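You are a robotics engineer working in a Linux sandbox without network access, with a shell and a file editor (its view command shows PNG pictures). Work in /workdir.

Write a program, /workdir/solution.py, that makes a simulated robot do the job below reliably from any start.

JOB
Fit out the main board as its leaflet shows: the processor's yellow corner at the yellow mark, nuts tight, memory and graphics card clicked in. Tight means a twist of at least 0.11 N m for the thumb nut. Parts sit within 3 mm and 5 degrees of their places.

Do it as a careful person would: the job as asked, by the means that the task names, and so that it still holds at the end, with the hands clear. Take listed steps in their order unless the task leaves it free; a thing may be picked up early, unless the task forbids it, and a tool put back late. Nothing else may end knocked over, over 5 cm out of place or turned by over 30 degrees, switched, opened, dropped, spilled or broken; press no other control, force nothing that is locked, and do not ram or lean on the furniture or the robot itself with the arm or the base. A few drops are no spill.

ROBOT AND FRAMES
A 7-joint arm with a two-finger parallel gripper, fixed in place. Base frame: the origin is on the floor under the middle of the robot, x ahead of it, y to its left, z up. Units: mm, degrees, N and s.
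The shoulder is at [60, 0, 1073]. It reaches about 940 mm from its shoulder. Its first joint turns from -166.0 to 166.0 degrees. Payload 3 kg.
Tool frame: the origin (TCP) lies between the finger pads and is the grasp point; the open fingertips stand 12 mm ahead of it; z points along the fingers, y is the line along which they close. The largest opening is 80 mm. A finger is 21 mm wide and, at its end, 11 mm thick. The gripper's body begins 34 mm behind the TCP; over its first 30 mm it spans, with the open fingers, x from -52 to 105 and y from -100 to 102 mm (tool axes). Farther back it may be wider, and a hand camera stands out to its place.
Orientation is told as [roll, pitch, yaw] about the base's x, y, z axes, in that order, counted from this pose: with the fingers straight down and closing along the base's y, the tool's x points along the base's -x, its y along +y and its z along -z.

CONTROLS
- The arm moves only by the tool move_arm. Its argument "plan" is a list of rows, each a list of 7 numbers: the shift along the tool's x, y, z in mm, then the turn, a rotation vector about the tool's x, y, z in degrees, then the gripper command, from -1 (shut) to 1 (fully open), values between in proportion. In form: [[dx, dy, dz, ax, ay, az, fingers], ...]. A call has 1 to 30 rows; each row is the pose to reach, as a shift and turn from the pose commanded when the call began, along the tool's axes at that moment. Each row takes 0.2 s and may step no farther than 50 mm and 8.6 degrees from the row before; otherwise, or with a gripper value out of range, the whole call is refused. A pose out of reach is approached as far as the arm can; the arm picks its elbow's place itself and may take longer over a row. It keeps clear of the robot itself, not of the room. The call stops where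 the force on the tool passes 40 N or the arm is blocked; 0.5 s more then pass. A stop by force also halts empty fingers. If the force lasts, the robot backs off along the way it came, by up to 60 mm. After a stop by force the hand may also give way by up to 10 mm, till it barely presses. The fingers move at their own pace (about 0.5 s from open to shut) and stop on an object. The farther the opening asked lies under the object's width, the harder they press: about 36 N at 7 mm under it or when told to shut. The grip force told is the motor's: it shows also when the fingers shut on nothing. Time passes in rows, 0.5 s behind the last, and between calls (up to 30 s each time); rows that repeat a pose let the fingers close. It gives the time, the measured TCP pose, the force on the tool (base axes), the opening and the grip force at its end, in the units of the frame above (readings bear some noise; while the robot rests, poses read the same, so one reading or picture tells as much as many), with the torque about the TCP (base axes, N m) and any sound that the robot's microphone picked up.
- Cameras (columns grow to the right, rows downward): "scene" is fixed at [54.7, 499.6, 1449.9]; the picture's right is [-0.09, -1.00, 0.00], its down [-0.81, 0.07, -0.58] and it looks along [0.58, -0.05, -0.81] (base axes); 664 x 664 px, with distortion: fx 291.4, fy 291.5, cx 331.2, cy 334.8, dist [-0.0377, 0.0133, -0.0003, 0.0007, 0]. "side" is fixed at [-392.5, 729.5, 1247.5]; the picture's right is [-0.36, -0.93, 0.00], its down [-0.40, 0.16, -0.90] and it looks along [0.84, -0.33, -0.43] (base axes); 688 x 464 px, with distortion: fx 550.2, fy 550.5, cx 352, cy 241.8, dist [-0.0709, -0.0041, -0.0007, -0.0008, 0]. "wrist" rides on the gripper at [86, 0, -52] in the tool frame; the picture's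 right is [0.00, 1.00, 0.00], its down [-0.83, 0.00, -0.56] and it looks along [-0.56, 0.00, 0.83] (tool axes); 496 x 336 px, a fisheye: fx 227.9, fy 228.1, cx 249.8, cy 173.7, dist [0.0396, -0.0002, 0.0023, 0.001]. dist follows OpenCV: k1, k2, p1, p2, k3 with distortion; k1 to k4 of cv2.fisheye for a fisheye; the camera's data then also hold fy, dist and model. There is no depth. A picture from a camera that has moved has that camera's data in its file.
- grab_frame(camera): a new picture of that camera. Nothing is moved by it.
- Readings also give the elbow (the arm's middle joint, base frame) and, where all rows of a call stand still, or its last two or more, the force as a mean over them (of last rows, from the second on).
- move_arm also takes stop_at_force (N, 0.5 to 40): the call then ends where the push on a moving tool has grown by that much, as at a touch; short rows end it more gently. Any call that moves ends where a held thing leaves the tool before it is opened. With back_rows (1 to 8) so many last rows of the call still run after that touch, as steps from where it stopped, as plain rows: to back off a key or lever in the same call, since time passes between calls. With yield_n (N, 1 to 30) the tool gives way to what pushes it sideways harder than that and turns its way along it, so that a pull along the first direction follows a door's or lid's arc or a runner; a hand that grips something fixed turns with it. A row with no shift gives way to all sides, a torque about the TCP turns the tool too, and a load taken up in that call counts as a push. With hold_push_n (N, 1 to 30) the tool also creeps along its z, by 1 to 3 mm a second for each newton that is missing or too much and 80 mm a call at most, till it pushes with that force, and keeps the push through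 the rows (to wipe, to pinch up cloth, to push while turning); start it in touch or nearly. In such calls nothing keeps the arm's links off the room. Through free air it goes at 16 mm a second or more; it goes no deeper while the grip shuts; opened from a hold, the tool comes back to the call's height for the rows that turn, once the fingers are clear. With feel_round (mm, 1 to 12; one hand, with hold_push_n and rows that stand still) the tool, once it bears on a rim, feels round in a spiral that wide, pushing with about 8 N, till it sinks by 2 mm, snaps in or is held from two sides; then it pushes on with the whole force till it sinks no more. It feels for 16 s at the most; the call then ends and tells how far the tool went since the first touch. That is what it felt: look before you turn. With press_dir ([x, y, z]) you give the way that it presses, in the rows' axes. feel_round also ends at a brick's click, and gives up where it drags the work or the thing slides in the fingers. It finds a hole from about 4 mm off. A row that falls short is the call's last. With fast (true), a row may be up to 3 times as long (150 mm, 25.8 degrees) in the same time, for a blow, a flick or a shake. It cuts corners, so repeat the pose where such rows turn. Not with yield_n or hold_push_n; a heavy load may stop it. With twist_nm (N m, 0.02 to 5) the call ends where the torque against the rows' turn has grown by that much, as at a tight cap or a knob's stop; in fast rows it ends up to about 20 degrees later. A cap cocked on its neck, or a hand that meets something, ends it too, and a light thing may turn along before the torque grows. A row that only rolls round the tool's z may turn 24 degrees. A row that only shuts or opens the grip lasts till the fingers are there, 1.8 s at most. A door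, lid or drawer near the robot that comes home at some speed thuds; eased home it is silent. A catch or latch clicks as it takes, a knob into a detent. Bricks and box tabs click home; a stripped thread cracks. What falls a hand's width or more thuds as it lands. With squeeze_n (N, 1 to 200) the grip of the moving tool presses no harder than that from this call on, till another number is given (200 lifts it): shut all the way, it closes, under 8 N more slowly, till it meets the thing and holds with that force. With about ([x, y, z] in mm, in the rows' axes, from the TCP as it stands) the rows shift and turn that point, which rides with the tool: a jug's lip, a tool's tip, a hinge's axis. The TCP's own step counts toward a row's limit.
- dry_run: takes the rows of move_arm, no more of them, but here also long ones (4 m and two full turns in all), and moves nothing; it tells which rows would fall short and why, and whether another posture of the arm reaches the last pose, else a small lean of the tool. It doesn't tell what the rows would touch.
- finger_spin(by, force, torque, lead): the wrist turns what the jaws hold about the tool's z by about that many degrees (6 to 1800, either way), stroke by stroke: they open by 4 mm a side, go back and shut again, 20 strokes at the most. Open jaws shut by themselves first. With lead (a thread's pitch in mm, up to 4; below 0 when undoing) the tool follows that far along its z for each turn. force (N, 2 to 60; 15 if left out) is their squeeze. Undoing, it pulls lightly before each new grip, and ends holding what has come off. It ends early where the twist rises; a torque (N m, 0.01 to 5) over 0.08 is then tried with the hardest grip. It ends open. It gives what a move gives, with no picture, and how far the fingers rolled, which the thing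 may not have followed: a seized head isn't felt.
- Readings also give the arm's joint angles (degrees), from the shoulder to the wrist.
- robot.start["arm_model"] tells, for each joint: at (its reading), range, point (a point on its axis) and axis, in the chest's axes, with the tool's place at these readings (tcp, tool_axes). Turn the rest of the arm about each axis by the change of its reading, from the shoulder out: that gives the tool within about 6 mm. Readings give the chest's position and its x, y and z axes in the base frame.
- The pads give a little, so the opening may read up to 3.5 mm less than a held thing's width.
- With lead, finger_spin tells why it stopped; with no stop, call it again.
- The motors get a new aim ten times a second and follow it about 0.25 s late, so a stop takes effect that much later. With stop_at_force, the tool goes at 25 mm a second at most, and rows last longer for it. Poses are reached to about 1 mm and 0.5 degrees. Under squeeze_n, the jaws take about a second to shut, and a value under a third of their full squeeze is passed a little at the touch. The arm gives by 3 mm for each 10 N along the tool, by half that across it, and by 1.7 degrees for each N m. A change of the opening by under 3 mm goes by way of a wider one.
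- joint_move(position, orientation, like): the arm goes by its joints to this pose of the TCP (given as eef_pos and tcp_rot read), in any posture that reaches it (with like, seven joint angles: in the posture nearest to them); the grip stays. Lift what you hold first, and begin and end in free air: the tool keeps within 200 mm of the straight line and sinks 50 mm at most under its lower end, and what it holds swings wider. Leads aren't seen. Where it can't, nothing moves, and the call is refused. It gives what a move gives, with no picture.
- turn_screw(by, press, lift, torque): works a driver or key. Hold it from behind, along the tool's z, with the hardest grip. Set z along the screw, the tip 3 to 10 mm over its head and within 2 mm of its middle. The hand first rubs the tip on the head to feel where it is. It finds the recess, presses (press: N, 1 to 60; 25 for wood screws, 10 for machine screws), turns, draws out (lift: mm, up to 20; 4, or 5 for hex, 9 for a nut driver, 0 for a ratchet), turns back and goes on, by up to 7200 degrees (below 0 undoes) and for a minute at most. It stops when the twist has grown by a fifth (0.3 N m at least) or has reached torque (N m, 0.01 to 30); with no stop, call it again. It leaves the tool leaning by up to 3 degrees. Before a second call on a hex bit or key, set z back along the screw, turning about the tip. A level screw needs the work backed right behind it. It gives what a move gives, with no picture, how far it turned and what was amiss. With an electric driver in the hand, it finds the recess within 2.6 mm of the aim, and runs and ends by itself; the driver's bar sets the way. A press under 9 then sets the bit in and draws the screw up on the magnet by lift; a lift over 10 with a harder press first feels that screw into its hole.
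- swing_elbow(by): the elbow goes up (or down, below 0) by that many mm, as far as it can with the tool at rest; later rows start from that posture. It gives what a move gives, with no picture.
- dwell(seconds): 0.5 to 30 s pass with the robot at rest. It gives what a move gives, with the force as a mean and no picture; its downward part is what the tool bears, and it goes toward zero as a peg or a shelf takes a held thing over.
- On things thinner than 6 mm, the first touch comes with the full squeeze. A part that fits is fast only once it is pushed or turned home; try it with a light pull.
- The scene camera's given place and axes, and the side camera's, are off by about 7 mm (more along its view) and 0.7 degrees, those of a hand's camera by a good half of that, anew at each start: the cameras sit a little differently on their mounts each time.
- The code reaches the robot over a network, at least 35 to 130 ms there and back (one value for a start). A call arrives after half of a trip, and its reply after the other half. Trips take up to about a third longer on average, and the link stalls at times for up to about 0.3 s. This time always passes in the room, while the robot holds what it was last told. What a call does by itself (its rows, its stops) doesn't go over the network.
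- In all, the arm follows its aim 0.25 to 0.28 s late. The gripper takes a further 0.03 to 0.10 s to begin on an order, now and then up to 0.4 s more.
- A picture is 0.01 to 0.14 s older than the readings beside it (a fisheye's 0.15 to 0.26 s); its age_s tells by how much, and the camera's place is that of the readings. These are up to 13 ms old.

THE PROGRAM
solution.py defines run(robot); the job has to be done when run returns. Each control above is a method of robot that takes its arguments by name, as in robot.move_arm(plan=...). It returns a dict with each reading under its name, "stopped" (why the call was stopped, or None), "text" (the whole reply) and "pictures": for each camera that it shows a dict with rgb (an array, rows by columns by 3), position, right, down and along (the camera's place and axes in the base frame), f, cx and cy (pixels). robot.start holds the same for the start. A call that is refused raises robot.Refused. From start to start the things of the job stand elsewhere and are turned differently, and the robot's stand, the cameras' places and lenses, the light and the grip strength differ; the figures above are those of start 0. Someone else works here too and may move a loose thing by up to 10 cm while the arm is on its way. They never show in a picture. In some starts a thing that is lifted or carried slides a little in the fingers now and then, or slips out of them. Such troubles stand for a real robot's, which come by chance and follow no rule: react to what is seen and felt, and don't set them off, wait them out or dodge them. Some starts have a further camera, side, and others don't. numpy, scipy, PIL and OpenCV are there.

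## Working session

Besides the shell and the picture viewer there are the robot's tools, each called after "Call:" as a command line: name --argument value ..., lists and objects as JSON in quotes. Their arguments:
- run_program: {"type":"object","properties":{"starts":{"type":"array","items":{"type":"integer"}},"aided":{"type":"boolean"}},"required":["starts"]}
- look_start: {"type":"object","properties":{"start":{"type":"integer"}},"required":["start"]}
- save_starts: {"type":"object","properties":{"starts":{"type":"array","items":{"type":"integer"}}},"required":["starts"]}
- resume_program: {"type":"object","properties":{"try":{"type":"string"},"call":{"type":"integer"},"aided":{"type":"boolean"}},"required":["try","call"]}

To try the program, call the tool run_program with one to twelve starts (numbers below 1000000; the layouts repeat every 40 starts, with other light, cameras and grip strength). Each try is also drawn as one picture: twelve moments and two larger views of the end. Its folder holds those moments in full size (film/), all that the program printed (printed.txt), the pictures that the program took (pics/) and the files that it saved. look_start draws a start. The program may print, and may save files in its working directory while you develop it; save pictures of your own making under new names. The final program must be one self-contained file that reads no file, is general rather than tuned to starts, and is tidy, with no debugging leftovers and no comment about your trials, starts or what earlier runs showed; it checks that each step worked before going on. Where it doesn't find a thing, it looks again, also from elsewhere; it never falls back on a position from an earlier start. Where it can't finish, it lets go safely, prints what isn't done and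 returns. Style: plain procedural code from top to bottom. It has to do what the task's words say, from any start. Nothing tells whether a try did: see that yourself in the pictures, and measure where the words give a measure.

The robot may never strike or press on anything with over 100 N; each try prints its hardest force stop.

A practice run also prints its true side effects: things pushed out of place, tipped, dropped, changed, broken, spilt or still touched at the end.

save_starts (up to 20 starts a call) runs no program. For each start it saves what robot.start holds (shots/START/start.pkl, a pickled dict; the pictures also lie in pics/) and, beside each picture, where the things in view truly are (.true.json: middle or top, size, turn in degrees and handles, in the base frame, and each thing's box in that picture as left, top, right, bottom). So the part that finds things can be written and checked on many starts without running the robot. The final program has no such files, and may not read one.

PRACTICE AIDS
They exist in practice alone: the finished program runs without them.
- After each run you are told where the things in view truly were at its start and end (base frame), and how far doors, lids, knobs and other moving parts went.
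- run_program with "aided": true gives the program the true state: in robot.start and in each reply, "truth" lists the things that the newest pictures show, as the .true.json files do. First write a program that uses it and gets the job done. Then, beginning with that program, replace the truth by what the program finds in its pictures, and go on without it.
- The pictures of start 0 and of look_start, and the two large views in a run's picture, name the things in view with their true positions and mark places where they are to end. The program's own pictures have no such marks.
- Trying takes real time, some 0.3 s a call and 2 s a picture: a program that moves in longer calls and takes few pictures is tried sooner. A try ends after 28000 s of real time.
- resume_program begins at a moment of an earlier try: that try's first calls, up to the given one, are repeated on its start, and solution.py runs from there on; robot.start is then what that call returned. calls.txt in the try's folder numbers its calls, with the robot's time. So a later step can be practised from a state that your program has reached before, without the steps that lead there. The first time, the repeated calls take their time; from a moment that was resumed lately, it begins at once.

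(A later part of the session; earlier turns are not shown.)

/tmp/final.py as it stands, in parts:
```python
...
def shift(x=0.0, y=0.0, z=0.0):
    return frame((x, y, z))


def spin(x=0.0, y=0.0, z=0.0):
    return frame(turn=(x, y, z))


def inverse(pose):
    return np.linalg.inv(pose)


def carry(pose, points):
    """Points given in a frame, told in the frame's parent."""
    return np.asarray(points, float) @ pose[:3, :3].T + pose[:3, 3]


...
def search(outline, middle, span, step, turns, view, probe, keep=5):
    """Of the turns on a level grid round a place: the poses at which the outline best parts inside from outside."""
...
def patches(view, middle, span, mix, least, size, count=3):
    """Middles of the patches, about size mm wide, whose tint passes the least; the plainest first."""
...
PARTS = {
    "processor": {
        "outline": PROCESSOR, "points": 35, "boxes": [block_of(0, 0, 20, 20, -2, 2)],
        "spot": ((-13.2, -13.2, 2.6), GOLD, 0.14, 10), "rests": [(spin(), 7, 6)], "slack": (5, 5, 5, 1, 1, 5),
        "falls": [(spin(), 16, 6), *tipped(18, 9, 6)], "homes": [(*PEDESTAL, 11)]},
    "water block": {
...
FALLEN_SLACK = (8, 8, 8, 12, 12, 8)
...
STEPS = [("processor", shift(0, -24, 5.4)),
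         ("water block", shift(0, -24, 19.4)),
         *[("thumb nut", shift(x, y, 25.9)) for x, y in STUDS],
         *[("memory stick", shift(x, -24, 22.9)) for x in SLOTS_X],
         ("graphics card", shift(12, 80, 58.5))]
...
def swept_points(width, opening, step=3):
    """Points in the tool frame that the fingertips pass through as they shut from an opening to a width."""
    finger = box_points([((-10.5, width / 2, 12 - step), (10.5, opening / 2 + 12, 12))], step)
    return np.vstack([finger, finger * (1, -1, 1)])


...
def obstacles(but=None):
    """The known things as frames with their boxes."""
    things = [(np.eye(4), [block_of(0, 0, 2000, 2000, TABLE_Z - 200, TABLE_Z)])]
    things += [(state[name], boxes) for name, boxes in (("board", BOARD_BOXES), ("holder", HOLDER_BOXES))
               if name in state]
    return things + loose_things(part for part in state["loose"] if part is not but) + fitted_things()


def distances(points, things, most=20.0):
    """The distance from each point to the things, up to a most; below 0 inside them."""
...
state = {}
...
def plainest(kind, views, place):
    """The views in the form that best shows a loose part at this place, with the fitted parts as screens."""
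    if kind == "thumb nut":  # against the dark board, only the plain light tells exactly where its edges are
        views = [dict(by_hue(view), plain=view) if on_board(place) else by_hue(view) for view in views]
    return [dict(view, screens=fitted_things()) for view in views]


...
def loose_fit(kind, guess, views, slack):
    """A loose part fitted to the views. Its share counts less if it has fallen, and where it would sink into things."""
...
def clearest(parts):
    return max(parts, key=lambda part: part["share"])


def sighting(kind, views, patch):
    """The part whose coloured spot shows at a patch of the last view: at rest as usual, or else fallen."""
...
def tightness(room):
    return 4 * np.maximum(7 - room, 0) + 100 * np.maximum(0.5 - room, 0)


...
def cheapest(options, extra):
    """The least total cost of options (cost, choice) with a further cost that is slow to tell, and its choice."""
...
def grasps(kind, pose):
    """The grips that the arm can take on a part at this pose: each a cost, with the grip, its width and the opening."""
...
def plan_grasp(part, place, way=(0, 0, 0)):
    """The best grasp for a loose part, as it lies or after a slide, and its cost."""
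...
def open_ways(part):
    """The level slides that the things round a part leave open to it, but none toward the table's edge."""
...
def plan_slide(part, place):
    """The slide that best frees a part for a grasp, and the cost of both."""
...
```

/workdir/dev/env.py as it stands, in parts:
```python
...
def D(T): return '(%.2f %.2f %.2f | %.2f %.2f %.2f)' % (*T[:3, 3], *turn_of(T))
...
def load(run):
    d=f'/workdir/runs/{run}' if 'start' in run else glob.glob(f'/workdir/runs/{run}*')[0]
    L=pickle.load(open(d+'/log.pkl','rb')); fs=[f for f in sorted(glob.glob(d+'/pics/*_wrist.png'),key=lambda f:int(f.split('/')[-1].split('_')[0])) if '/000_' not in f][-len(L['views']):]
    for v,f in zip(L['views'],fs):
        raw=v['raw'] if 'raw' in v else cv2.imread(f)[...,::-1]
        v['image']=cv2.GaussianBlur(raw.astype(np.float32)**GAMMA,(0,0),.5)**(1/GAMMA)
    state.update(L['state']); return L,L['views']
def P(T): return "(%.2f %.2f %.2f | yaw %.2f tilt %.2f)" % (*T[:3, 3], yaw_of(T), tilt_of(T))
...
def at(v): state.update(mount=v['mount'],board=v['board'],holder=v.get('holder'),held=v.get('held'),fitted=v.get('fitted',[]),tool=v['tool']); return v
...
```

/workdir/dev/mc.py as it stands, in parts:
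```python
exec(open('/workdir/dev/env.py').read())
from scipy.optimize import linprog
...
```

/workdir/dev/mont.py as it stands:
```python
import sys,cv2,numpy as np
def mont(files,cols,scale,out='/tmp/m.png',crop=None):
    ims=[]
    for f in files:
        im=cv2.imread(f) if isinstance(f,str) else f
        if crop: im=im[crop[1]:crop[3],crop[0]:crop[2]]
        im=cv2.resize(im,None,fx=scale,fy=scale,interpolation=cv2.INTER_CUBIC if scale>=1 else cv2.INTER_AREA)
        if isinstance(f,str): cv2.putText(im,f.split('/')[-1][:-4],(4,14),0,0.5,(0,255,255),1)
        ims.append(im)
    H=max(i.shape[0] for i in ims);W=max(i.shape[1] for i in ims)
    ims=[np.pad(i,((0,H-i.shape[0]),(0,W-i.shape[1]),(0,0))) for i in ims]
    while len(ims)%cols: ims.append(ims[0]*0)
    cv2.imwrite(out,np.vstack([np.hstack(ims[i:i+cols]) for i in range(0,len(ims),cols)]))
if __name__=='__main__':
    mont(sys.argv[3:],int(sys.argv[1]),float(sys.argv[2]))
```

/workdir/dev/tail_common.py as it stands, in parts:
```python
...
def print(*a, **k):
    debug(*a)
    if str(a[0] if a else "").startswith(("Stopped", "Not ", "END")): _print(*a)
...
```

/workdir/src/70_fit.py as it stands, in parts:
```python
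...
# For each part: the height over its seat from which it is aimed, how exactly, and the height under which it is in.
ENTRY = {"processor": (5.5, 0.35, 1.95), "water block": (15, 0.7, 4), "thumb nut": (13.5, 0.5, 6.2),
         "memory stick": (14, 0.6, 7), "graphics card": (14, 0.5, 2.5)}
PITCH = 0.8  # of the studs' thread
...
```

```bash
cd /workdir; for d in runs/037_* runs/038_*; do echo "== $d: $(grep -a END $d/log.txt | cut -c1-40)"; grep -a -E "TROUBLE|=====|DROP" $d/log.txt | cut -c1-70 | uniq -c | awk '{$1=$1};1' | tr '\n' ';' | sed 's/TROUBLE //g; s/memory stick/M/g; s/graphics card/G/g; s/thumb nut/N/g; s/processor/P/g; s/the //g' | cut -c1-1100; echo; done
```

```text
== runs/037_start320: END drops 7 [2, 1, 0, 0, 0, 4]
END real 1852 cpu 267 {'grab_frame': (10
1 ===== P;1 DROPPED P row 7 of 7 (334.20 489.60 794.70 | yaw 44.70 tilt 17;1 DROPPED P row 9 of 9 (500.50 392.30 823.50 | yaw 120.80 tilt 1;1 ===== water block;1 DROPPED water block row 13 of 13 (551.00 376.30 829.80 | yaw 138.49 ti;4 ===== N;1 DROPPED N row 14 of 14 (437.20 400.70 838.10 | yaw 54.60 tilt;1 arm was stopped on its way;1 DROPPED N row 15 of 15 (480.20 366.60 832.50 | yaw 28.30 tilt;1 DROPPED N row 18 of 18 (500.50 353.50 830.70 | yaw 25.40 tilt;1 DROPPED N row 9 of 9 (347.50 464.40 828.90 | yaw 67.10 tilt 17;1 N is no longer where it was seen;

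== runs/037_start323: END drops 7 [2, 1, 0, 0, 0, 4]
END real 1291 cpu 152 {'grab_frame': (95
1 ===== P;1 hand met something on its way to P;1 DROPPED P row 14 of 14 (406.70 490.40 826.30 | yaw 22.40 tilt;1 DROPPED P row 8 of 8 (415.70 485.50 816.70 | yaw 149.12 tilt 1;1 ===== water block;1 DROPPED water block row 12 of 12 (545.50 464.40 825.60 | yaw 113.12 ti;3 ===== N;1 hand met something on its way to N;1 ===== N;1 DROPPED N row 17 of 17 (528.30 410.40 832.70 | yaw 68.20 tilt;1 DROPPED N row 16 of 16 (523.60 410.00 833.60 | yaw 68.00 tilt;1 DROPPED N row 14 of 14 (527.80 410.60 840.80 | yaw 67.70 tilt;1 DROPPED N row 13 of 13 (500.70 419.10 842.90 | yaw 68.30 tilt;

== runs/037_start324: END drops 7 [2, 1, 0, 0, 0, 4]
END real 1486 cpu 199 {'grab_frame': (93
1 ===== P;1 DROPPED P row 14 of 14 (631.50 397.80 805.40 | yaw 96.30 tilt;1 DROPPED P row 5 of 5 (499.60 442.00 825.40 | yaw 6.20 tilt 179;1 ===== water block;1 DROPPED water block row 9 of 9 (631.20 396.80 825.60 | yaw 95.90 tilt;4 ===== N;1 DROPPED N row 8 of 8 (440.80 506.90 828.70 | yaw 108.80 tilt 1;1 DROPPED N row 17 of 17 (588.80 433.60 831.60 | yaw 126.20 tilt;1 DROPPED N row 16 of 16 (588.30 432.20 832.10 | yaw 111.10 tilt;1 DROPPED N row 14 of 14 (588.10 433.30 831.80 | yaw 111.40 tilt;

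== runs/037_start325: END drops 7 [2, 1, 0, 0, 0, 4]
END real 1478 cpu 210 {'grab_frame': (96
1 ===== P;1 DROPPED P row 13 of 13 (588.10 466.20 803.90 | yaw 142.20 tilt;1 DROPPED P row 14 of 14 (587.60 467.20 805.50 | yaw 142.20 tilt;1 ===== water block;1 DROPPED water block row 16 of 16 (587.00 466.50 829.40 | yaw 52.00 til;4 ===== N;1 DROPPED N row 14 of 14 (470.60 515.40 836.00 | yaw 51.30 tilt;1 DROPPED N row 17 of 17 (532.50 459.80 835.80 | yaw 38.10 tilt;1 DROPPED N row 18 of 18 (532.80 459.30 831.00 | yaw 36.40 tilt;1 DROPPED N row 19 of 19 (532.60 459.90 843.80 | yaw 52.10 tilt;

== runs/037_start326: END drops 7 [2, 1, 0, 0, 0, 4]
END real 2773 cpu 617 {'grab_frame': (17
1 ===== P;1 DROPPED P row 7 of 7 (454.50 480.10 823.90 | yaw 86.50 tilt 17;1 DROPPED P row 11 of 11 (432.70 489.20 825.50 | yaw 96.80 tilt;1 ===== water block;1 DROPPED water block row 13 of 13 (632.30 413.90 828.70 | yaw 42.70 til;4 ===== N;1 DROPPED N row 15 of 15 (576.00 413.90 832.30 | yaw 12.80 tilt;1 DROPPED N row 17 of 17 (288.80 567.20 830.30 | yaw 95.10 tilt;1 DROPPED N row 11 of 11 (477.00 466.40 831.40 | yaw 35.30 tilt;1 DROPPED N row 18 of 18 (575.20 417.00 836.10 | yaw 28.10 tilt;5 N is no longer where it was seen;2 hand met something on its way to N;

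== runs/037_start327: END drops 1 [2, 1, 0, 0, 0, 4]
END real 2649 cpu 587 {'grab_frame': (24
1 ===== P;1 DROPPED P row 8 of 8 (598.40 366.60 826.00 | yaw 24.50 tilt 17;8 P is no longer where it was seen;

== runs/037_start328: END drops 5 [2, 1, 0, 0, 0, 4]
END real 1902 cpu 295 {'grab_frame': (17
1 ===== P;1 DROPPED P row 25 of 25 (758.40 -27.50 803.60 | yaw -88.70 tilt;1 DROPPED P row 8 of 8 (742.20 -6.40 825.60 | yaw 0.90 tilt 179.;1 ===== water block;1 DROPPED water block row 7 of 7 (754.40 -2.60 824.60 | yaw 0.80 tilt 17;4 ===== N;1 N is no longer where it was seen;1 DROPPED N row 8 of 8 (681.80 38.60 833.50 | yaw 40.50 tilt 179;1 DROPPED N row 14 of 14 (718.60 -67.60 836.60 | yaw 15.70 tilt;16 N is no longer where it was seen;

== runs/037_start329: END drops 7 [2, 1, 0, 0, 0, 4]
END real 1867 cpu 279 {'grab_frame': (16
1 ===== P;1 DROPPED P row 7 of 7 (416.80 406.70 815.10 | yaw 118.60 tilt 1;1 DROPPED P row 13 of 13 (488.10 376.30 805.80 | yaw 22.60 tilt;1 ===== water block;1 DROPPED water block row 11 of 11 (489.50 376.50 829.60 | yaw 23.00 til;4 ===== N;1 DROPPED N row 16 of 16 (507.80 428.70 834.30 | yaw 67.80 tilt;1 DROPPED N row 18 of 18 (510.40 426.60 834.30 | yaw 67.60 tilt;9 N is no longer where it was seen;1 DROPPED N row 11 of 11 (402.90 461.40 831.80 | yaw 67.70 tilt;1 DROPPED N row 12 of 12 (429.90 452.30 833.80 | yaw 80.90 tilt;

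== runs/037_start330: END drops 3 [2, 1, 0, 0, 0, 4]
END real 2231 cpu 437 {'grab_frame': (13
1 ===== P;1 DROPPED P row 13 of 13 (663.60 351.70 804.60 | yaw 47.20 tilt;1 DROPPED P row 8 of 8 (590.60 375.00 825.00 | yaw 70.20 tilt 17;1 ===== water block;1 DROPPED water block row 11 of 11 (653.70 345.70 830.00 | yaw 45.20 til;4 ===== N;16 N is no longer where it was seen;

== runs/037_start331: END drops 7 [2, 1, 0, 0, 0, 4]
END real 2799 cpu 639 {'grab_frame': (11
1 ===== P;1 DROPPED P row 9 of 9 (649.90 -148.70 822.60 | yaw -4.10 tilt 1;1 DROPPED P row 9 of 9 (638.20 -130.70 823.50 | yaw 69.80 tilt 1;2 hand met something on its way to P;1 ===== water block;1 DROPPED water block row 5 of 5 (660.00 -124.40 822.70 | yaw 84.30 tilt;4 ===== N;1 N is no longer where it was seen;1 DROPPED N row 7 of 7 (654.40 -47.50 825.90 | yaw 5.60 tilt 179;1 DROPPED N row 7 of 7 (651.50 -45.00 826.30 | yaw 21.10 tilt 17;1 DROPPED N row 11 of 11 (710.40 -140.40 830.40 | yaw 9.50 tilt;1 DROPPED N row 10 of 10 (695.70 -117.00 830.00 | yaw 23.10 tilt;1 hand met something on its way to N;1 arm was stopped on its way;

== runs/037_start332: END drops 7 [2, 1, 0, 0, 0, 4]
END real 2235 cpu 337 {'grab_frame': (15
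1 ===== P;1 DROPPED P row 11 of 11 (646.40 355.80 805.90 | yaw 39.30 tilt;1 fingers missed P;1 P did not come up with hand;1 DROPPED P row 5 of 5 (577.90 387.60 825.70 | yaw 39.10 tilt 17;1 ===== water block;1 DROPPED water block row 9 of 9 (644.90 355.70 824.60 | yaw 39.20 tilt;1 ===== N;1 hand met something on its way to N;2 ===== N;2 hand met something on its way to N;1 ===== N;2 hand met something on its way to N;1 DROPPED N row 17 of 17 (651.00 411.50 832.50 | yaw 69.20 tilt;4 N is no longer where it was seen;1 DROPPED N row 19 of 19 (651.00 412.10 836.40 | yaw 54.30 tilt;1 DROPPED N row 15 of 15 (625.10 420.60 832.30 | yaw 55.40 tilt;1 DROPPED N row 8 of 8 (450.20 501.30 834.20 | yaw 92.20 tilt 17;

== runs/037_start333: END drops 5 [2, 1, 0, 0, 0, 4]
END real 2242 cpu 376 {'grab_frame': (17
1 ===== P;1 DROPPED P row 10 of 10 (590.80 423.50 826.40 | yaw 54.70 tilt;1 DROPPED P row 8 of 8 (549.30 445.70 824.50 | yaw 70.10 tilt 17;1 ===== water block;1 DROPPED water block row 10 of 10 (648.10 394.00 830.90 | yaw 121.39 ti;1 ===== N;1 N is no longer where it was seen;3 ===== N;1 DROPPED N row 8 of 8 (574.50 477.60 834.10 | yaw 41.80 tilt 17;1 DROPPED N row 19 of 19 (702.90 378.50 836.10 | yaw 2.20 tilt 1;16 N is no longer where it was seen;

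== runs/038_start334: END drops 4 [0, 0, 0, 0, 0, 0, 0, 3, 2]
END real 6983 cpu 1208 {'grab_frame': (1
1 ===== P;1 P did not come up with hand;1 arm was stopped on its way;1 ===== water block;4 ===== N;2 ===== M;1 DROPPED M row 17 of 17 (544.60 317.50 851.10 | yaw -14.80 t;1 DROPPED M row 20 of 20 (543.60 319.10 834.30 | yaw 165.70 t;1 DROPPED M row 17 of 17 (545.00 321.20 855.90 | yaw -14.80 t;5 M cannot be reached where it lies;1 M did not come up with hand;1 arm was stopped on its way;1 ===== G;1 DROPPED G row 17 of 17 (658.60 340.80 886.80 | yaw 75.70 t;7 G cannot be raised where it lies;

== runs/038_start337: END drops 2 [0, 0, 0, 0, 0, 0, 0, 3, 2]
END real 6206 cpu 1067 {'grab_frame': (1
1 ===== P;1 ===== water block;4 ===== N;2 ===== M;1 DROPPED M row 20 of 20 (606.20 226.20 833.80 | yaw 54.80 ti;2 M cannot be reached where it lies;1 M is no longer where it was seen;1 M cannot be reached where it lies;1 arm was stopped on its way;2 hand met something on its way to M;1 ===== G;1 DROPPED G row 10 of 10 (612.80 347.80 889.00 | yaw -35.30;7 G cannot be raised where it lies;

== runs/038_start339: END drops 3 [0, 0, 0, 0, 0, 0, 0, 3, 2]
END real 11923 cpu 4586 {'grab_frame': (
1 ===== P;1 ===== water block;4 ===== N;2 ===== M;1 DROPPED M row 4 of 4 (421.70 553.70 866.10 | yaw 44.30 tilt;1 DROPPED M row 19 of 19 (668.30 302.80 836.50 | yaw 44.70 ti;7 M is no longer where it was seen;1 ===== G;1 DROPPED G row 10 of 10 (693.60 420.40 889.40 | yaw -44.70;1 arm was stopped on its way;1 G is no longer where it was seen;1 G cannot be raised where it lies;1 G is no longer where it was seen;

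== runs/038_start340: END drops 4 [0, 0, 0, 0, 0, 0, 0, 3, 2]
END real 7813 cpu 1591 {'grab_frame': (1
1 ===== P;1 ===== water block;4 ===== N;2 ===== M;1 DROPPED M row 7 of 7 (349.70 524.40 866.70 | yaw -4.10 tilt;1 DROPPED M row 8 of 8 (363.30 484.70 865.10 | yaw -15.00 til;1 fingers missed M;1 DROPPED M row 6 of 6 (343.50 550.90 866.40 | yaw 80.30 tilt;2 M is not seen in hand;2 hand met something on its way to M;2 M cannot be reached where it lies;1 hand met something on its way to M;1 ===== G;1 DROPPED G row 8 of 8 (477.50 464.20 918.30 | yaw 79.40 til;

== runs/038_start341: END drops 5 [0, 0, 0, 0, 0, 0, 0, 3, 2]
END real 6634 cpu 1088 {'grab_frame': (1
1 ===== P;1 ===== water block;4 ===== N;2 ===== M;1 DROPPED M row 6 of 6 (467.30 556.70 865.00 | yaw 43.70 tilt;1 M is no longer where it was seen;1 DROPPED M row 21 of 21 (624.30 338.10 866.30 | yaw -147.30;1 DROPPED M row 20 of 20 (637.00 321.20 834.80 | yaw 40.20 ti;1 M is not felt where it was seen;6 M cannot be reached where it lies;1 ===== G;1 DROPPED G row 2 of 2 (530.90 598.20 888.50 | yaw -46.10 ti;1 DROPPED G row 7 of 7 (615.50 495.20 891.10 | yaw -47.98 ti;7 G cannot be raised where it lies;

== runs/038_start342: END drops 3 [0, 0, 0, 0, 0, 0, 0, 3, 2]
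END real 6884 cpu 1178 {'grab_frame': (1
1 ===== P;1 ===== water block;4 ===== N;2 ===== M;1 DROPPED M row 17 of 17 (472.80 491.30 835.30 | yaw -42.30 t;1 DROPPED M row 9 of 9 (421.80 553.50 856.00 | yaw 118.20 til;1 ===== G;1 DROPPED G row 5 of 5 (442.70 616.00 920.00 | yaw 104.80 ti;

== runs/038_start343: END drops 4 [0, 0, 0, 0, 0, 0, 0, 3, 2]
END real 6684 cpu 1153 {'grab_frame': (1
1 ===== P;1 ===== water block;4 ===== N;2 ===== M;1 DROPPED M row 23 of 23 (710.50 430.50 834.10 | yaw 133.30 t;1 DROPPED M row 15 of 15 (687.50 443.90 871.10 | yaw 133.01 t;1 DROPPED M row 11 of 11 (571.80 512.50 906.10 | yaw 101.00 t;1 ===== G;1 DROPPED G row 5 of 5 (538.00 553.30 889.90 | yaw 3.70 tilt;

== runs/038_start344: END drops 4 [0, 0, 0, 0, 0, 0, 0, 3, 2]
END real 7341 cpu 1412 {'grab_frame': (1
1 ===== P;1 ===== water block;4 ===== N;2 ===== M;1 DROPPED M row 6 of 6 (378.50 457.10 865.40 | yaw 45.00 tilt;1 DROPPED M row 12 of 12 (488.20 334.90 864.90 | yaw 44.70 ti;7 M cannot be reached where it lies;1 ===== G;1 DROPPED G row 4 of 4 (499.90 497.90 888.40 | yaw -45.00 ti;1 DROPPED G row 6 of 6 (569.10 424.60 886.60 | yaw -46.00 ti;

== runs/038_start345: END drops 3 [0, 0, 0, 0, 0, 0, 0, 3, 2]
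END real 7989 cpu 1775 {'grab_frame': (2
1 ===== P;1 ===== water block;4 ===== N;1 hand met something on its way to N;2 ===== M;1 DROPPED M row 13 of 13 (486.10 407.00 862.40 | yaw 51.30 ti;7 M is no longer where it was seen;1 ===== G;1 DROPPED G row 12 of 12 (570.60 467.30 888.80 | yaw 143.10;1 DROPPED G row 4 of 4 (464.80 568.80 889.00 | yaw -36.70 ti;

== runs/038_start346: END drops 4 [0, 0, 0, 0, 0, 0, 0, 3, 2]
END real 1482 cpu 190 {'grab_frame': (10
1 ===== P;1 ===== water block;2 ===== N;1 N is no longer where it was seen;2 ===== N;2 ===== M;1 DROPPED M row 14 of 14 (535.00 440.50 849.50 | yaw -52.70 t;1 DROPPED M row 5 of 5 (431.80 591.30 835.50 | yaw 83.10 tilt;1 DROPPED M row 2 of 2 (383.10 654.60 837.00 | yaw 63.90 tilt;1 ===== G;1 DROPPED G row 34 of 34 (624.50 432.50 920.20 | yaw -175.70;1 main board was not found;6 arm was stopped on its way;

== runs/038_start347: END drops 4 [0, 0, 0, 0, 0, 0, 0, 3, 2]
END real 7642 cpu 1534 {'grab_frame': (1
1 ===== P;1 ===== water block;1 hand met something on its way to water block;4 ===== N;1 fingers missed N;2 ===== M;1 DROPPED M row 16 of 16 (530.50 257.40 864.70 | yaw 23.20 ti;1 M did not come up with hand;1 DROPPED M row 3 of 3 (349.00 544.20 866.20 | yaw 40.70 tilt;2 hand met something on its way to M;1 DROPPED M row 7 of 7 (408.10 448.00 866.20 | yaw 35.00 tilt;7 M cannot be reached where it lies;1 ===== G;1 DROPPED G row 4 of 4 (506.20 544.30 899.80 | yaw -51.90 ti;

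== runs/038_start348: END drops 5 [0, 0, 0, 0, 0, 0, 0, 3, 2]
END real 6829 cpu 1169 {'grab_frame': (1
1 ===== P;1 ===== water block;4 ===== N;2 ===== M;1 DROPPED M row 9 of 9 (606.60 478.30 866.50 | yaw 100.40 til;1 DROPPED M row 5 of 5 (512.80 551.80 866.00 | yaw 74.10 tilt;1 DROPPED M row 13 of 13 (693.10 408.20 865.80 | yaw 124.90 t;1 ===== G;1 DROPPED G row 14 of 14 (636.00 364.30 889.20 | yaw 52.80 t;1 DROPPED G row 5 of 5 (593.40 465.30 889.40 | yaw 53.50 til;
```

```bash
cd /workdir; cat dev/env.py; cat src/35_room.py; grep -a -E "direct|slide |TROUBLE|DROP|see memory" runs/038_start334/log.txt | cut -c1-170 | head -70
```

```text
import sys,pickle,time,glob,warnings; sys.path.insert(0,'/workdir/dev'); warnings.simplefilter('ignore')
for f in sorted(glob.glob('/workdir/src/*.py')): exec(compile(open(f).read(),f,'exec'))
from mont import mont
brief=print
def debug(*a,only=True): only and print(*a)
def D(T): return '(%.2f %.2f %.2f | %.2f %.2f %.2f)' % (*T[:3, 3], *turn_of(T))
state.update(loose=[],fitted=[],held=None,met=[],empty=[],placed=None)
from lib import grid
np.set_printoptions(suppress=True,precision=2,linewidth=200)
def load(run):
    d=f'/workdir/runs/{run}' if 'start' in run else glob.glob(f'/workdir/runs/{run}*')[0]
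    L=pickle.load(open(d+'/log.pkl','rb')); fs=[f for f in sorted(glob.glob(d+'/pics/*_wrist.png'),key=lambda f:int(f.split('/')[-1].split('_')[0])) if '/000_' not in f][-len(L['views']):]
    for v,f in zip(L['views'],fs):
        raw=v['raw'] if 'raw' in v else cv2.imread(f)[...,::-1]
        v['image']=cv2.GaussianBlur(raw.astype(np.float32)**GAMMA,(0,0),.5)**(1/GAMMA)
    state.update(L['state']); return L,L['views']
def P(T): return "(%.2f %.2f %.2f | yaw %.2f tilt %.2f)" % (*T[:3, 3], yaw_of(T), tilt_of(T))
def gam(im): return (255*(np.clip(im,0,255)/255)**0.75*1.1).clip(0,255).astype(np.uint8)[...,::-1].copy()
def ortho(vs,T,hx,hy,res,step=10):
    X,Y=np.meshgrid(np.arange(-hx,hx+1e-6,res),np.arange(hy,-hy-1e-6,-res))
    Q=carry(T,np.stack([X,Y,0*X],-1))
    A=np.array([np.where(in_sight(v,Q)[...,None],colours_at(v,project(v,Q)),np.nan) for v in vs])
    return grid(gam(np.nan_to_num(np.nanmedian(A,axis=0))),hx,hy,res,step)
def overlay(v,items,scale=3,pad=25,full=False):
    im=cv2.resize(gam(v['image']),None,fx=scale,fy=scale,interpolation=cv2.INTER_CUBIC); allp=[]
    for o,T in items:
        eye=carry(inverse(T),camera_of(v)[:3,3]); r=o(eye) if callable(o) else o
        r=r[(unit(eye-r[:,:3])*r[:,9:12]).sum(1)>.12]; r=r[in_sight(v,carry(T,r[:,:3]))]
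        u=(project(v,carry(T,r[:,:3]))+.5)*scale-.5; allp.append(u)
        for q in u: cv2.circle(im,tuple(int(round(x*8)) for x in q),9,(255,0,255),-1,cv2.LINE_AA,3)
    u=np.vstack(allp) if allp else []
    if len(u) and not full:
        a=np.maximum(u.min(0)-pad*scale,0).astype(int); b=(u.max(0)+pad*scale).astype(int); im=im[a[1]:b[1],a[0]:b[0]]
    return im
def refine(build,par,T,vs,slack,reach=(4,3,2,2,2),fixed=(),pslack=2.0,quiet=False):
    """joint fit of shape parameters (dict) and pose"""
    from scipy.optimize import least_squares
    keys=[k for k in par if k not in fixed]; fr=np.flatnonzero(slack)
    for rr in reach:
        ms=[];eyes=[]
        for v in vs:
            eye=carry(inverse(T),camera_of(v)[:3,3]); o=build(par); o=o(eye) if callable(o) else o
            ms.append(match_edges(v,np.c_[o,np.arange(len(o))],T,rr)); eyes.append(eye)
        w=np.concatenate([m['weight'] for m in ms]); n0=[len(o)]
        def f(x):
            d=np.zeros(6); d[fr]=x[:len(fr)]; p=dict(par); p.update({k:par[k]+x[len(fr)+i] for i,k in enumerate(keys)})
            o=build(p); mm=[dict(m,rows=(o(e) if callable(o) else o)[m['rows'][:,15].astype(int)]) for m,e in zip(ms,eyes)]
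            return misses(vs,mm,T@frame(d[:3],d[3:]),state['mount']),p,T@frame(d[:3],d[3:])
        n=len(fr)+len(keys); r=f(np.zeros(n))[0]
        def col(e):
            try: return (f(e*.002)[0]-r)/.002
            except IndexError: return -(f(-e*.002)[0]-r)/.002
        J=np.array([col(e) for e in np.eye(n)]).T; s=np.zeros(n)
        for sc in rr*np.array([.6,.4,.25,.2,.2]):
            t=w/(1+((r+J@s)/sc)**2)**2; H=J.T@(J*t[:,None])+np.diag(np.r_[1/np.array(slack,float)[fr]**2,np.full(len(keys),pslack**-2)]); s=-np.linalg.solve(H,J.T@(t*r))
        par={**par,**{k:par[k]+s[len(fr)+i] for i,k in enumerate(keys)}}; d=np.zeros(6); d[fr]=s[:len(fr)]; T=T@frame(d[:3],d[3:])
    sd=np.sqrt(np.diag(np.linalg.inv(H)))*.5; e=r+J@s
    if not quiet: print(P(T),'share %.2f'%np.mean(w*np.exp(-.5*(e/.7)**2)),' '.join(f'{k}={par[k]:.2f}({sd[len(fr)+i]:.2f})' for i,k in enumerate(keys)))
    return par,T
def big(v,p,r=70,s=4):
    u=project(v,np.array([p]))[0].astype(int); im=np.pad(gam(v['image']),((3*r,3*r),(3*r,3*r),(0,0))); u+=2*r
    return cv2.resize(im[u[1]:u[1]+2*r,u[0]:u[0]+2*r],None,fx=s,fy=s,interpolation=cv2.INTER_CUBIC)

def at(v): state.update(mount=v['mount'],board=v['board'],holder=v.get('holder'),held=v.get('held'),fitted=v.get('fitted',[]),tool=v['tool']); return v
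def joint(build,par,groups,reach=(4,3,2,2,2),fixed=(),pslack=2.0):
    """groups: dicts with views,T,slack(,T0 prior centre); shared shape parameters"""
    keys=[k for k in par if k not in fixed]; nk=len(keys)
    for rr in reach:
        o0=build(par); os_=[build({**par,k:par[k]+.002}) for k in keys]; data=[]
        for g in groups:
            state['mount']=g['views'][0]['mount']; vs=g['views']; T=g['T']; g.setdefault('T0',T); g.setdefault('acc',np.zeros(6))
            eyes=[carry(inverse(T),camera_of(v)[:3,3]) for v in vs]
            tab=lambda o,e:(o(e) if callable(o) else o)
            ms=[match_edges(v,np.c_[tab(o0,e),np.arange(len(tab(o0,e)))],T,rr) for v,e in zip(vs,eyes)]
            w=np.concatenate([m['weight'] for m in ms]); r=misses(vs,ms,T,state['mount'])
            Jp=np.array([(misses(vs,ms,T@frame(d[:3],d[3:]),state['mount'])-r)/.002 for d in np.eye(6)*.002]).T
            Jk=np.zeros((len(r),nk))
            for i,o in enumerate(os_):
                ts=[tab(o,e) for e in eyes]
                if all(len(t)==len(tab(o0,e)) for t,e in zip(ts,eyes)): Jk[:,i]=(misses(vs,[dict(m,rows=t[m['rows'][:,15].astype(int)]) for m,t in zip(ms,ts)],T,state['mount'])-r)/.002
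            data.append((w,r,Jp,Jk))
        n=nk+6*len(groups); s=np.zeros(n)
        for sc in rr*np.array([.6,.4,.25,.2,.2]):
            H=np.zeros((n,n)); b=np.zeros(n); H[range(nk),range(nk)]=pslack**-2
            for j,(g,(w,r,Jp,Jk)) in enumerate(zip(groups,data)):
                ix=np.r_[:nk,nk+6*j:nk+6*j+6]; J=np.c_[Jk,Jp]; e=r+J@s[ix]; t=w/(1+(e/sc)**2)**2
                H[np.ix_(ix,ix)]+=J.T@(J*t[:,None]); b[ix]+=J.T@(t*r); pr=1/np.array(g['slack'],float)**2
                H[ix[nk:],ix[nk:]]+=pr; b[ix[nk:]]+=pr*g['acc']; g['share']=np.mean(w*np.exp(-.5*(e/.7)**2))
            s=-np.linalg.solve(H,b)
        par={**par,**{k:par[k]+s[i] for i,k in enumerate(keys)}}
        for j,g in enumerate(groups): d=s[nk+6*j:nk+6*j+6]; g['T']=g['T']@frame(d[:3],d[3:]); g['acc']=g['acc']+d
    sd=np.sqrt(np.diag(np.linalg.inv(H)))*.5
    print(' '.join(f'{k}={par[k]:.2f}({sd[i]:.2f})' for i,k in enumerate(keys)))
    return par


# ---------------------------------------------------------------- keeping clear of things

def box_points(boxes, step):
    """Points that fill the boxes."""
    grids = [np.meshgrid(*[np.linspace(a, b, int(np.ceil((b - a) / step)) + 1) for a, b in zip(low, high)])
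             for low, high in boxes]
    return np.vstack([np.stack(grid, -1).reshape(-1, 3) for grid in grids])


HAND_BOXES = [block_of(0, 0, 26, 102, -46, -34), block_of(0, 0, 32, 102, -110, -46), block_of(0, 0, 50, 50, -220, -110),
              block_of(70, 0, 44, 15, -90, -42), block_of(-41, 0, 11, 15, -90, -44), block_of(-39, 0, 7, 65, -95, -55)]
HAND_POINTS = box_points(HAND_BOXES, 14)


def hand_points(opening):
    """Points of the hand in the tool frame."""
    return np.vstack([HAND_POINTS, box_points(finger_boxes(opening), 6)])


def swept_points(width, opening, step=3):
    """Points in the tool frame that the fingertips pass through as they shut from an opening to a width."""
    finger = box_points([((-10.5, width / 2, 12 - step), (10.5, opening / 2 + 12, 12))], step)
    return np.vstack([finger, finger * (1, -1, 1)])


def moving_points():
    """Points of the hand as it is now, and of what it holds."""
    held, points = state["held"], hand_points(state["width"])
    return np.vstack([points, carry(held["pose"], box_points(PARTS[held["kind"]]["boxes"], 10))]) if held else points


def fitted_things():
    return [(state["board"] @ place, PARTS[kind]["boxes"]) for kind, place in state["fitted"]]


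def loose_things(parts):
    return [(part["pose"], PARTS[part["kind"]]["boxes"]) for part in parts]


def obstacles(but=None):
    """The known things as frames with their boxes."""
    things = [(np.eye(4), [block_of(0, 0, 2000, 2000, TABLE_Z - 200, TABLE_Z)])]
    things += [(state[name], boxes) for name, boxes in (("board", BOARD_BOXES), ("holder", HOLDER_BOXES))
               if name in state]
    return things + loose_things(part for part in state["loose"] if part is not but) + fitted_things()


def distances(points, things, most=20.0):
    """The distance from each point to the things, up to a most; below 0 inside them."""
    flat = points.reshape(-1, 3)
    least = np.full(len(flat), most)
    for pose, boxes in things:
        local, (lows, highs) = carry(inverse(pose), flat), np.array(boxes, float).transpose(1, 0, 2)
        near = np.flatnonzero(((local > lows.min(0) - most) & (local < highs.max(0) + most)).all(1))
        if len(near):
            local = local[near].T
            close = ((lows < local.max(1) + most) & (highs > local.min(1) - most)).all(1)
            for low, high in zip(lows[close, :, None], highs[close, :, None]):
                beyond = np.maximum(low - local, local - high)
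                apart = np.linalg.norm(np.maximum(beyond, 0), axis=0) + np.minimum(beyond.max(0), 0)
                least[near] = np.minimum(least[near], apart)
    return least.reshape(points.shape[:-1])


def clearance(points, things):
    return distances(points, things).min()


def room_along(poses, points, things):
    return clearance(np.vstack([carry(pose, points) for pose in poses]), things)


def lies_on(name, half_x, half_y, place):
    return (np.abs(carry(inverse(state[name]), place)[:2]) < (half_x, half_y)).all()


def on_holder(place):
    return lies_on("holder", 122.5, 160, place)


def on_board(place):
    return lies_on("board", 112.5, 112.5, place)


def ground_under(place):
    """The height of the face that a thing at this place would rest on."""
    if on_board(place):
        covered = not wanted("water block") and lies_on("board", 25, 25, place + 24 * state["board"][:3, 1])
        return COOLER_Z if covered else BOARD_Z
    spot = carry(inverse(state["holder"]), place)[:2]
    tops = [high[2] for low, high in HOLDER_BOXES[:3] if (spot > low[:2]).all() and (spot < high[:2]).all()]
    return HOLDER_Z + max(tops) if tops else TABLE_Z
TROUBLE the processor did not come up with the hand
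TROUBLE the arm was stopped on its way
see memory stick (326.73 637.13 769.38 | yaw -45.56 tilt 0.02) [0.77] 
see memory stick (326.73 637.50 769.10 | yaw -45.42 tilt 0.13) [0.78] 
see memory stick (291.37 673.21 769.35 | yaw -45.67 tilt 0.04) [0.8] 
see memory stick (291.49 673.56 769.10 | yaw -45.78 tilt 0.06) [0.71] 
DROPPED memory stick row 17 of 17 (544.60 317.50 851.10 | yaw -14.80 tilt 179.80)
see memory stick (465.52 410.96 769.91 | yaw -99.37 tilt 86.87) [np.float64(0.68), np.float64(0.66)] fallen
see memory stick (465.29 410.95 769.96 | yaw -99.32 tilt 86.77) [np.float64(0.65), np.float64(0.64)] fallen
see memory stick (305.19 655.66 759.59 | yaw 134.11 tilt 47.60) [np.float64(0.43), np.float64(0.57)] fallen
see memory stick (305.48 655.27 760.37 | yaw 134.22 tilt 50.24) [np.float64(0.55), np.float64(0.55)] fallen
DROPPED memory stick row 20 of 20 (543.60 319.10 834.30 | yaw 165.70 tilt 179.68)
see memory stick (539.78 296.18 802.52 | yaw -104.32 tilt 45.57) [0.17, 0.49] fallen
see memory stick (544.36 312.57 796.02 | yaw -104.38 tilt 15.45) [0.46, 0.54] fallen
see memory stick (544.34 312.61 796.15 | yaw -104.37 tilt 15.55) [0.62, 0.61] fallen
DROPPED memory stick row 17 of 17 (545.00 321.20 855.90 | yaw -14.80 tilt 179.46)
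see memory stick (525.08 329.42 781.33 | yaw -106.31 tilt 89.27) [0.6, 0.58] fallen
direct 1175 slide 1250.6144218659215
TROUBLE the memory stick cannot be reached where it lies
see memory stick (524.96 329.44 781.21 | yaw -106.48 tilt 88.47) [0.61, 0.59] fallen
direct 1143 slide 1214.1715490929148
TROUBLE the memory stick cannot be reached where it lies
see memory stick (525.13 329.78 780.95 | yaw -106.32 tilt 87.79) [0.57, 0.55] fallen
direct 1134 slide 1202.770710748075
TROUBLE the memory stick cannot be reached where it lies
see memory stick (524.96 329.66 781.16 | yaw -106.29 tilt 87.50) [0.57, 0.55] fallen
direct 1074 slide 1141.935270849452
TROUBLE the memory stick cannot be reached where it lies
see memory stick (525.10 329.66 781.23 | yaw -106.36 tilt 87.30) [0.57, 0.55] fallen
direct 1050 slide 1117.140779136545
TROUBLE the memory stick cannot be reached where it lies
see memory stick (525.24 329.78 781.00 | yaw -106.13 tilt 87.00) [0.55, 0.53] fallen
direct 1057 slide 299.66566820000287
slide memory stick [-46.43  12.16   0.  ] [-46.43  12.16   0.  ] 12 (525.24 329.78 796.92 | yaw 75.00 tilt 0.00)
see memory stick (487.28 339.78 783.46 | yaw -107.17 tilt 88.95) [0.63, np.float64(0.31)] fallen
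see memory stick (487.34 339.71 783.55 | yaw -107.01 tilt 89.12) [0.6, np.float64(0.25)] fallen
TROUBLE the memory stick did not come up with the hand
see memory stick (484.76 344.00 783.34 | yaw -109.78 tilt 83.80) [0.67, 0.66] fallen
direct 242 slide 223.63074107028538
slide memory stick [-9.67  2.55  0.  ] [-9.67  2.55  0.  ] 0 (484.76 344.00 799.31 | yaw 45.00 tilt 0.00)
see memory stick (479.41 347.34 783.36 | yaw -111.79 tilt 83.92) [0.69, 0.67] fallen
direct 171 slide 219.9934680024905
see memory stick (479.32 347.18 783.43 | yaw -111.73 tilt 83.90) [0.67, 0.65] fallen
TROUBLE the arm was stopped on its way
DROPPED graphics card row 17 of 17 (658.60 340.80 886.80 | yaw 75.70 tilt 179.50)
TROUBLE the graphics card cannot be raised where it lies
TROUBLE the graphics card cannot be raised where it lies
TROUBLE the graphics card cannot be raised where it lies
TROUBLE the graphics card cannot be raised where it lies
TROUBLE the graphics card cannot be raised where it lies
TROUBLE the graphics card cannot be raised where it lies
TROUBLE the graphics card cannot be raised where it lies
```

```bash
cd /workdir; for r in 337 341 344 347 340; do echo == $r; grep -a -E "direct|^slide |TROUBLE|DROP|see memory|=====" runs/038_start$r/log.txt | grep -a -v -E "nut|graphics|processor|block" | cut -c1-130 | grep -a -B1 -E "direct" | grep -v '^--' | head -8; done; ls /tmp/*.py | tail -30
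```

```text
== 337
see memory stick (606.61 231.09 780.96 | yaw -35.29 tilt 96.41) [0.51, np.float64(0.39)] fallen
direct 1014 slide 1090.326557222179
see memory stick (606.43 231.36 781.07 | yaw -35.23 tilt 96.32) [0.51, 0.39] fallen
direct 1025 slide 1101.099862376325
see memory stick (606.35 231.37 780.94 | yaw -35.23 tilt 96.38) [0.51, np.float64(0.43)] fallen
direct 1026 slide 1102.291215918367
see memory stick (606.42 231.13 781.00 | yaw -35.31 tilt 96.40) [0.53, np.float64(0.44)] fallen
direct 1024 slide 353.2573680166562
== 341
see memory stick (446.62 604.46 756.13 | yaw -57.76 tilt 80.72) [0.73, 0.71] fallen
direct 361 slide 437.3134266847802
see memory stick (622.10 408.95 796.06 | yaw -70.38 tilt 85.31) [np.float64(0.02), 0.75] fallen
direct 208 slide 262.09328644463505
see memory stick (637.31 320.72 781.76 | yaw -40.58 tilt 56.26) [np.float64(0.25), np.float64(0.56)] fallen
direct 973 slide 260.08869137620934
see memory stick (635.35 324.00 779.11 | yaw -46.26 tilt 47.20) [np.float64(0.2), np.float64(0.49)] fallen
direct 835 slide 528.5441842884835
== 344
see memory stick (441.57 389.69 743.63 | yaw -55.71 tilt 88.74) [0.61, 0.6] fallen
direct 639 slide 624.8014734197252
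see memory stick (441.50 387.66 743.66 | yaw -55.75 tilt 88.49) [0.62, 0.6] fallen
direct 620 slide 632.0897533573426
see memory stick (441.61 387.54 743.76 | yaw -55.77 tilt 88.70) [0.63, 0.61] fallen
direct 560 slide 616.8979694201381
see memory stick (441.49 387.63 743.65 | yaw -55.72 tilt 88.73) [0.62, 0.61] fallen
direct 611 slide 619.1241264750668
== 347
see memory stick (480.13 293.77 795.45 | yaw -32.38 tilt 76.39) [0.69, 0.68] fallen
direct 359 slide 254.06284858428648
see memory stick (479.98 293.07 794.59 | yaw -34.32 tilt 78.31) [0.73, np.float64(0.26)] fallen
direct 303 slide 271.6795943106124
see memory stick (481.61 290.18 794.92 | yaw -34.33 tilt 78.78) [0.7, 0.68] fallen
direct 331 slide 333.78896364362845
see memory stick (359.54 516.85 754.37 | yaw -31.69 tilt 77.57) [np.float64(0.7), np.float64(0.68)] fallen
direct 906 slide 981.7195912039465
== 340
see memory stick (343.15 545.12 756.18 | yaw -90.13 tilt 72.53) [np.float64(0.63), 0.56] fallen
direct 234 slide 274.31183447592286
see memory stick (341.94 564.79 752.29 | yaw -107.45 tilt 89.01) [0.61, 0.59] fallen
direct 296 slide 372.2331128188945
see memory stick (341.32 610.65 752.35 | yaw 144.68 tilt 88.71) [0.64, 0.62] fallen
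direct 322 slide 396.9384447072317
see memory stick (411.93 521.39 752.57 | yaw 134.04 tilt 88.52) [0.69, 0.67] fallen
direct 327 slide 403.31908103474467
/tmp/b.py
/tmp/bm.py
/tmp/c1.py
/tmp/c10.py
/tmp/c11.py
/tmp/c12.py
/tmp/c13.py
/tmp/c2.py
/tmp/c3.py
/tmp/c4.py
/tmp/c5.py
/tmp/c6.py
/tmp/c7.py
/tmp/c8.py
/tmp/c9.py
/tmp/cardfit.py
/tmp/cfg.py
/tmp/e.py
/tmp/e1.py
/tmp/e2.py
/tmp/e3.py
/tmp/e4.py
/tmp/final.py
/tmp/n1.py
/tmp/n2.py
/tmp/n3.py
/tmp/n4.py
/tmp/n5.py
/tmp/t.py
/tmp/tn.py
```

```bash
cd /workdir; cat > /tmp/s1.py <<'EOF'
import sys,re
exec(open('/workdir/dev/env.py').read())
def plan2(part, place):
    ways, things, middle = open_ways(part), obstacles(but=part), part["pose"][:3, 3]
    efforts = 70 + 1.5 * np.linalg.norm(ways, axis=1)
    hopes = np.full(len(ways), np.inf)
    for cost, (holding, width, opening) in grasps(part["kind"], part["pose"]):
        tips = swept_points(width, opening, 6)
        room = distances(carry(part["pose"] @ holding, tips[tips[:, 2] > 11]) + ways[:, None], things, 7.0).min(1)
        hopes = np.minimum(hopes, cost + tightness(room))
    best = []
    for index in np.argsort(efforts + hopes):
        if len(best) < 24 and all(np.linalg.norm(ways[index] - ways[other]) > len(best) / 2 for other in best):
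            best.append(index)
    print('ways',len(ways),'short',len(best), 'longest', np.linalg.norm(ways,axis=1).max() if len(ways) else None)
    return cheapest(zip(efforts[best], ways[best]), lambda way: plan_grasp(part, place, way)[0])
for run in sys.argv[1:]:
    L,V=load('038_start'+run); lines=open(f'/workdir/runs/038_start{run}/log.txt',errors='ignore').read().split('\n')
    n=None;done=0;lastp=None
    for i,l in enumerate(lines):
        m=re.match(r'\s+#(\d+) t=',l)
        if m: n=int(m.group(1))
        m=re.match(r'see memory stick \(([-\d.]+) ([-\d.]+) ([-\d.]+)',l)
        if m: p=np.array([float(x) for x in m.groups()])
        if l.startswith('direct') and float(l.split()[1])>500 and 'memory' in lines[i-1]:
            if lastp is not None and np.linalg.norm(p-lastp)<3: continue
            lastp=p
            at(V[n]); state.update(loose=[],slides=[],met=[],held=None,drawn=np.eye(4))
            vs=V[n-1:n+1]; spot,mix,least,size=PARTS['memory stick']['spot']
            near=patches(vs[-1],p,40,mix,least,size,1) or [p]
            part=sighting('memory stick',vs,near[0]); place=STEPS[len(state['fitted'])][1]
            print(run,l,P(part['pose']),round(part['share'],2),'board',D(inverse(state['board'])@part['pose']))
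            t=time.time(); a=plan_slide(part,place); t1=time.time(); b=plan2(part,place); print('   old',a,round(t1-t),'new',b,round(time.time()-t1))
EOF
(timeout 280 python3 /tmp/s1.py 334 337 344 > /tmp/a.txt 2>&1 &) ; timeout 280 python3 /tmp/s1.py 341 347 340 > /tmp/b.txt 2>&1; sleep 5; cat /tmp/a.txt /tmp/b.txt
```

```text
334 direct 1175 slide 1250.6144218659215 (573.97 316.68 790.22 | yaw -105.12 tilt 174.68) 0.25 board (64.21 4.97 23.44 | -0.75 -174.73 1.18)
ways 65 short 17 longest 60.00000000000001
   old (np.float64(163.1245349173234), array([-13.54,   3.54,   0.  ])) 14 new (np.float64(163.1245349173234), array([-13.54,   3.54,   0.  ])) 14
337 direct 1014 slide 1090.326557222179 (592.78 167.30 783.63 | yaw 141.44 tilt 98.04) 0.19 board (91.24 -79.19 16.63 | -131.22 -1.62 113.57)
ways 315 short 24 longest 60.00000000000001
   old (np.float64(227.54890642516915), array([ 0.68, -3.94,  0.  ])) 12 new (np.float64(229.48470061953603), array([-0.36, -3.98,  0.  ])) 19
337 direct 804 slide 240.37457462722264 (618.42 201.14 786.69 | yaw 142.33 tilt 98.54) 0.2 board (92.70 -36.66 19.69 | -131.85 -3.17 113.17)
ways 362 short 24 longest 60.000000000000014
   old (np.float64(217.92242190315406), array([2.31, 3.27, 0.  ])) 11 new (np.float64(217.92242190315406), array([2.31, 3.27, 0.  ])) 18
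344 direct 639 slide 624.8014734197252 (381.57 363.77 770.96 | yaw 135.41 tilt 37.90) 0.32 board (-189.71 -78.37 3.08 | -57.99 -0.46 -168.90)
ways 435 short 24 longest 60.00000000000001
   old (np.float64(189.53339015173347), array([ 0.01, -4.  ,  0.  ])) 18 new (np.float64(150.08720081669838), array([-7.81,  7.75,  0.  ])) 23
```

```bash
cd /workdir; python3 - <<'EOF'
s=open('/tmp/s1.py').read()
s=s.replace("part=sighting('memory stick',vs,near[0]);","""yaw,tilt=[float(x) for x in re.search(r'yaw ([-\\d.]+) tilt ([-\\d.]+)',lines[i-1]).groups()]
            gs=[shift(*p)@spin(z=yaw+a)@spin(y=k*tilt) for a in (0,90,180,270) for k in (-1,1)]
            part=clearest([loose_fit('memory stick',g,plainest('memory stick',vs,p),FALLEN_SLACK) for g in gs]);""")
open('/tmp/s1.py','w').write(s)
EOF
(timeout 280 python3 -u /tmp/s1.py 334 337 344 > /tmp/a.txt 2>&1 &) ; timeout 280 python3 -u /tmp/s1.py 341 347 340 > /tmp/b.txt 2>&1; sleep 20; cat /tmp/a.txt /tmp/b.txt
```

```text
334 direct 1175 slide 1250.6144218659215 (525.08 329.42 781.33 | yaw -106.32 tilt 89.24) 0.58 board (64.26 -45.56 14.55 | -1.61 89.25 -4.16)
ways 8 short 4 longest 6.000000000000001
   old (np.float64(1249.5833321170335), array([-3.87,  1.01,  0.  ])) 23 new (np.float64(1249.5833321170335), array([-3.87,  1.01,  0.  ])) 17
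337 direct 1014 slide 1090.326557222179 (606.61 231.09 780.96 | yaw -35.29 tilt 96.42) 0.49 board (65.83 -19.06 13.96 | 2.43 96.40 2.47)
ways 30 short 9 longest 36.0
   old (np.float64(1090.2995875984125), array([2.3 , 3.27, 0.  ])) 32 new (np.float64(953.0521657590239), array([18.42, 26.17,  0.  ])) 25
337 direct 804 slide 240.37457462722264 (626.40 258.76 781.56 | yaw -35.57 tilt 90.77) 0.54 board (66.01 15.02 14.56 | 3.72 90.71 3.17)
ways 107 short 15 longest 36.0
   old (np.float64(240.33756236253916), array([6.34, 8.99, 0.  ])) 13 new (np.float64(241.02152670322744), array([5.76, 8.17, 0.  ])) 20
344 direct 639 slide 624.8014734197252 (441.57 389.69 743.63 | yaw -55.72 tilt 88.72) 0.59 board (-166.71 -17.20 -24.25 | 7.40 88.50 -7.76)
ways 648 short 24 longest 60.00000000000001
   old (np.float64(626.8031187351369), array([ 5.8 , -1.53,  0.  ])) 26 new (np.float64(471.51361220656315), array([ -4.34, -16.44,   0.  ])) 44
341 direct 973 slide 260.08869137620934 (637.30 320.74 781.79 | yaw -40.57 tilt 56.39) 0.56 board (69.66 -25.64 13.59 | -6.30 56.07 6.72)
ways 408 short 24 longest 60.00000000000001
   old (np.float64(259.96070103420783), array([-7.86, 16.19,  0.  ])) 37 new (np.float64(259.96070103420783), array([-7.86, 16.19,  0.  ])) 43
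341 direct 835 slide 528.5441842884835 (635.02 324.33 779.47 | yaw -46.27 tilt 49.03) 0.51 board (65.46 -25.01 11.27 | -2.61 48.96 2.04)
ways 539 short 24 longest 60.000000000000014
   old (np.float64(597.4641651218666), array([-11.59,   7.85,   0.  ])) 45 new (np.float64(335.8037964725821), array([-51.07,  -9.82,   0.  ])) 54
341 direct 543 slide 176.0520566296176 (641.48 317.88 785.11 | yaw -46.41 tilt 30.90) 0.48 board (74.56 -24.34 16.91 | -1.94 30.84 2.31)
ways 231 short 22 longest 51.99999999999999
   old (np.float64(176.14697202161437), array([-13.09,  15.12,   0.  ])) 18 new (np.float64(176.14697202161437), array([-13.09,  15.12,   0.  ])) 31
341 direct 985 slide 897.9898418016305 (634.09 325.43 781.50 | yaw -46.05 tilt 56.17) 0.56 board (63.99 -24.93 13.29 | -3.23 56.08 1.94)
ways 54 short 12 longest 24.000000000000004
   old (np.float64(854.2458879728993), array([1.31, 3.78, 0.  ])) 21 new (np.float64(854.2458879728993), array([1.31, 3.78, 0.  ])) 18
```

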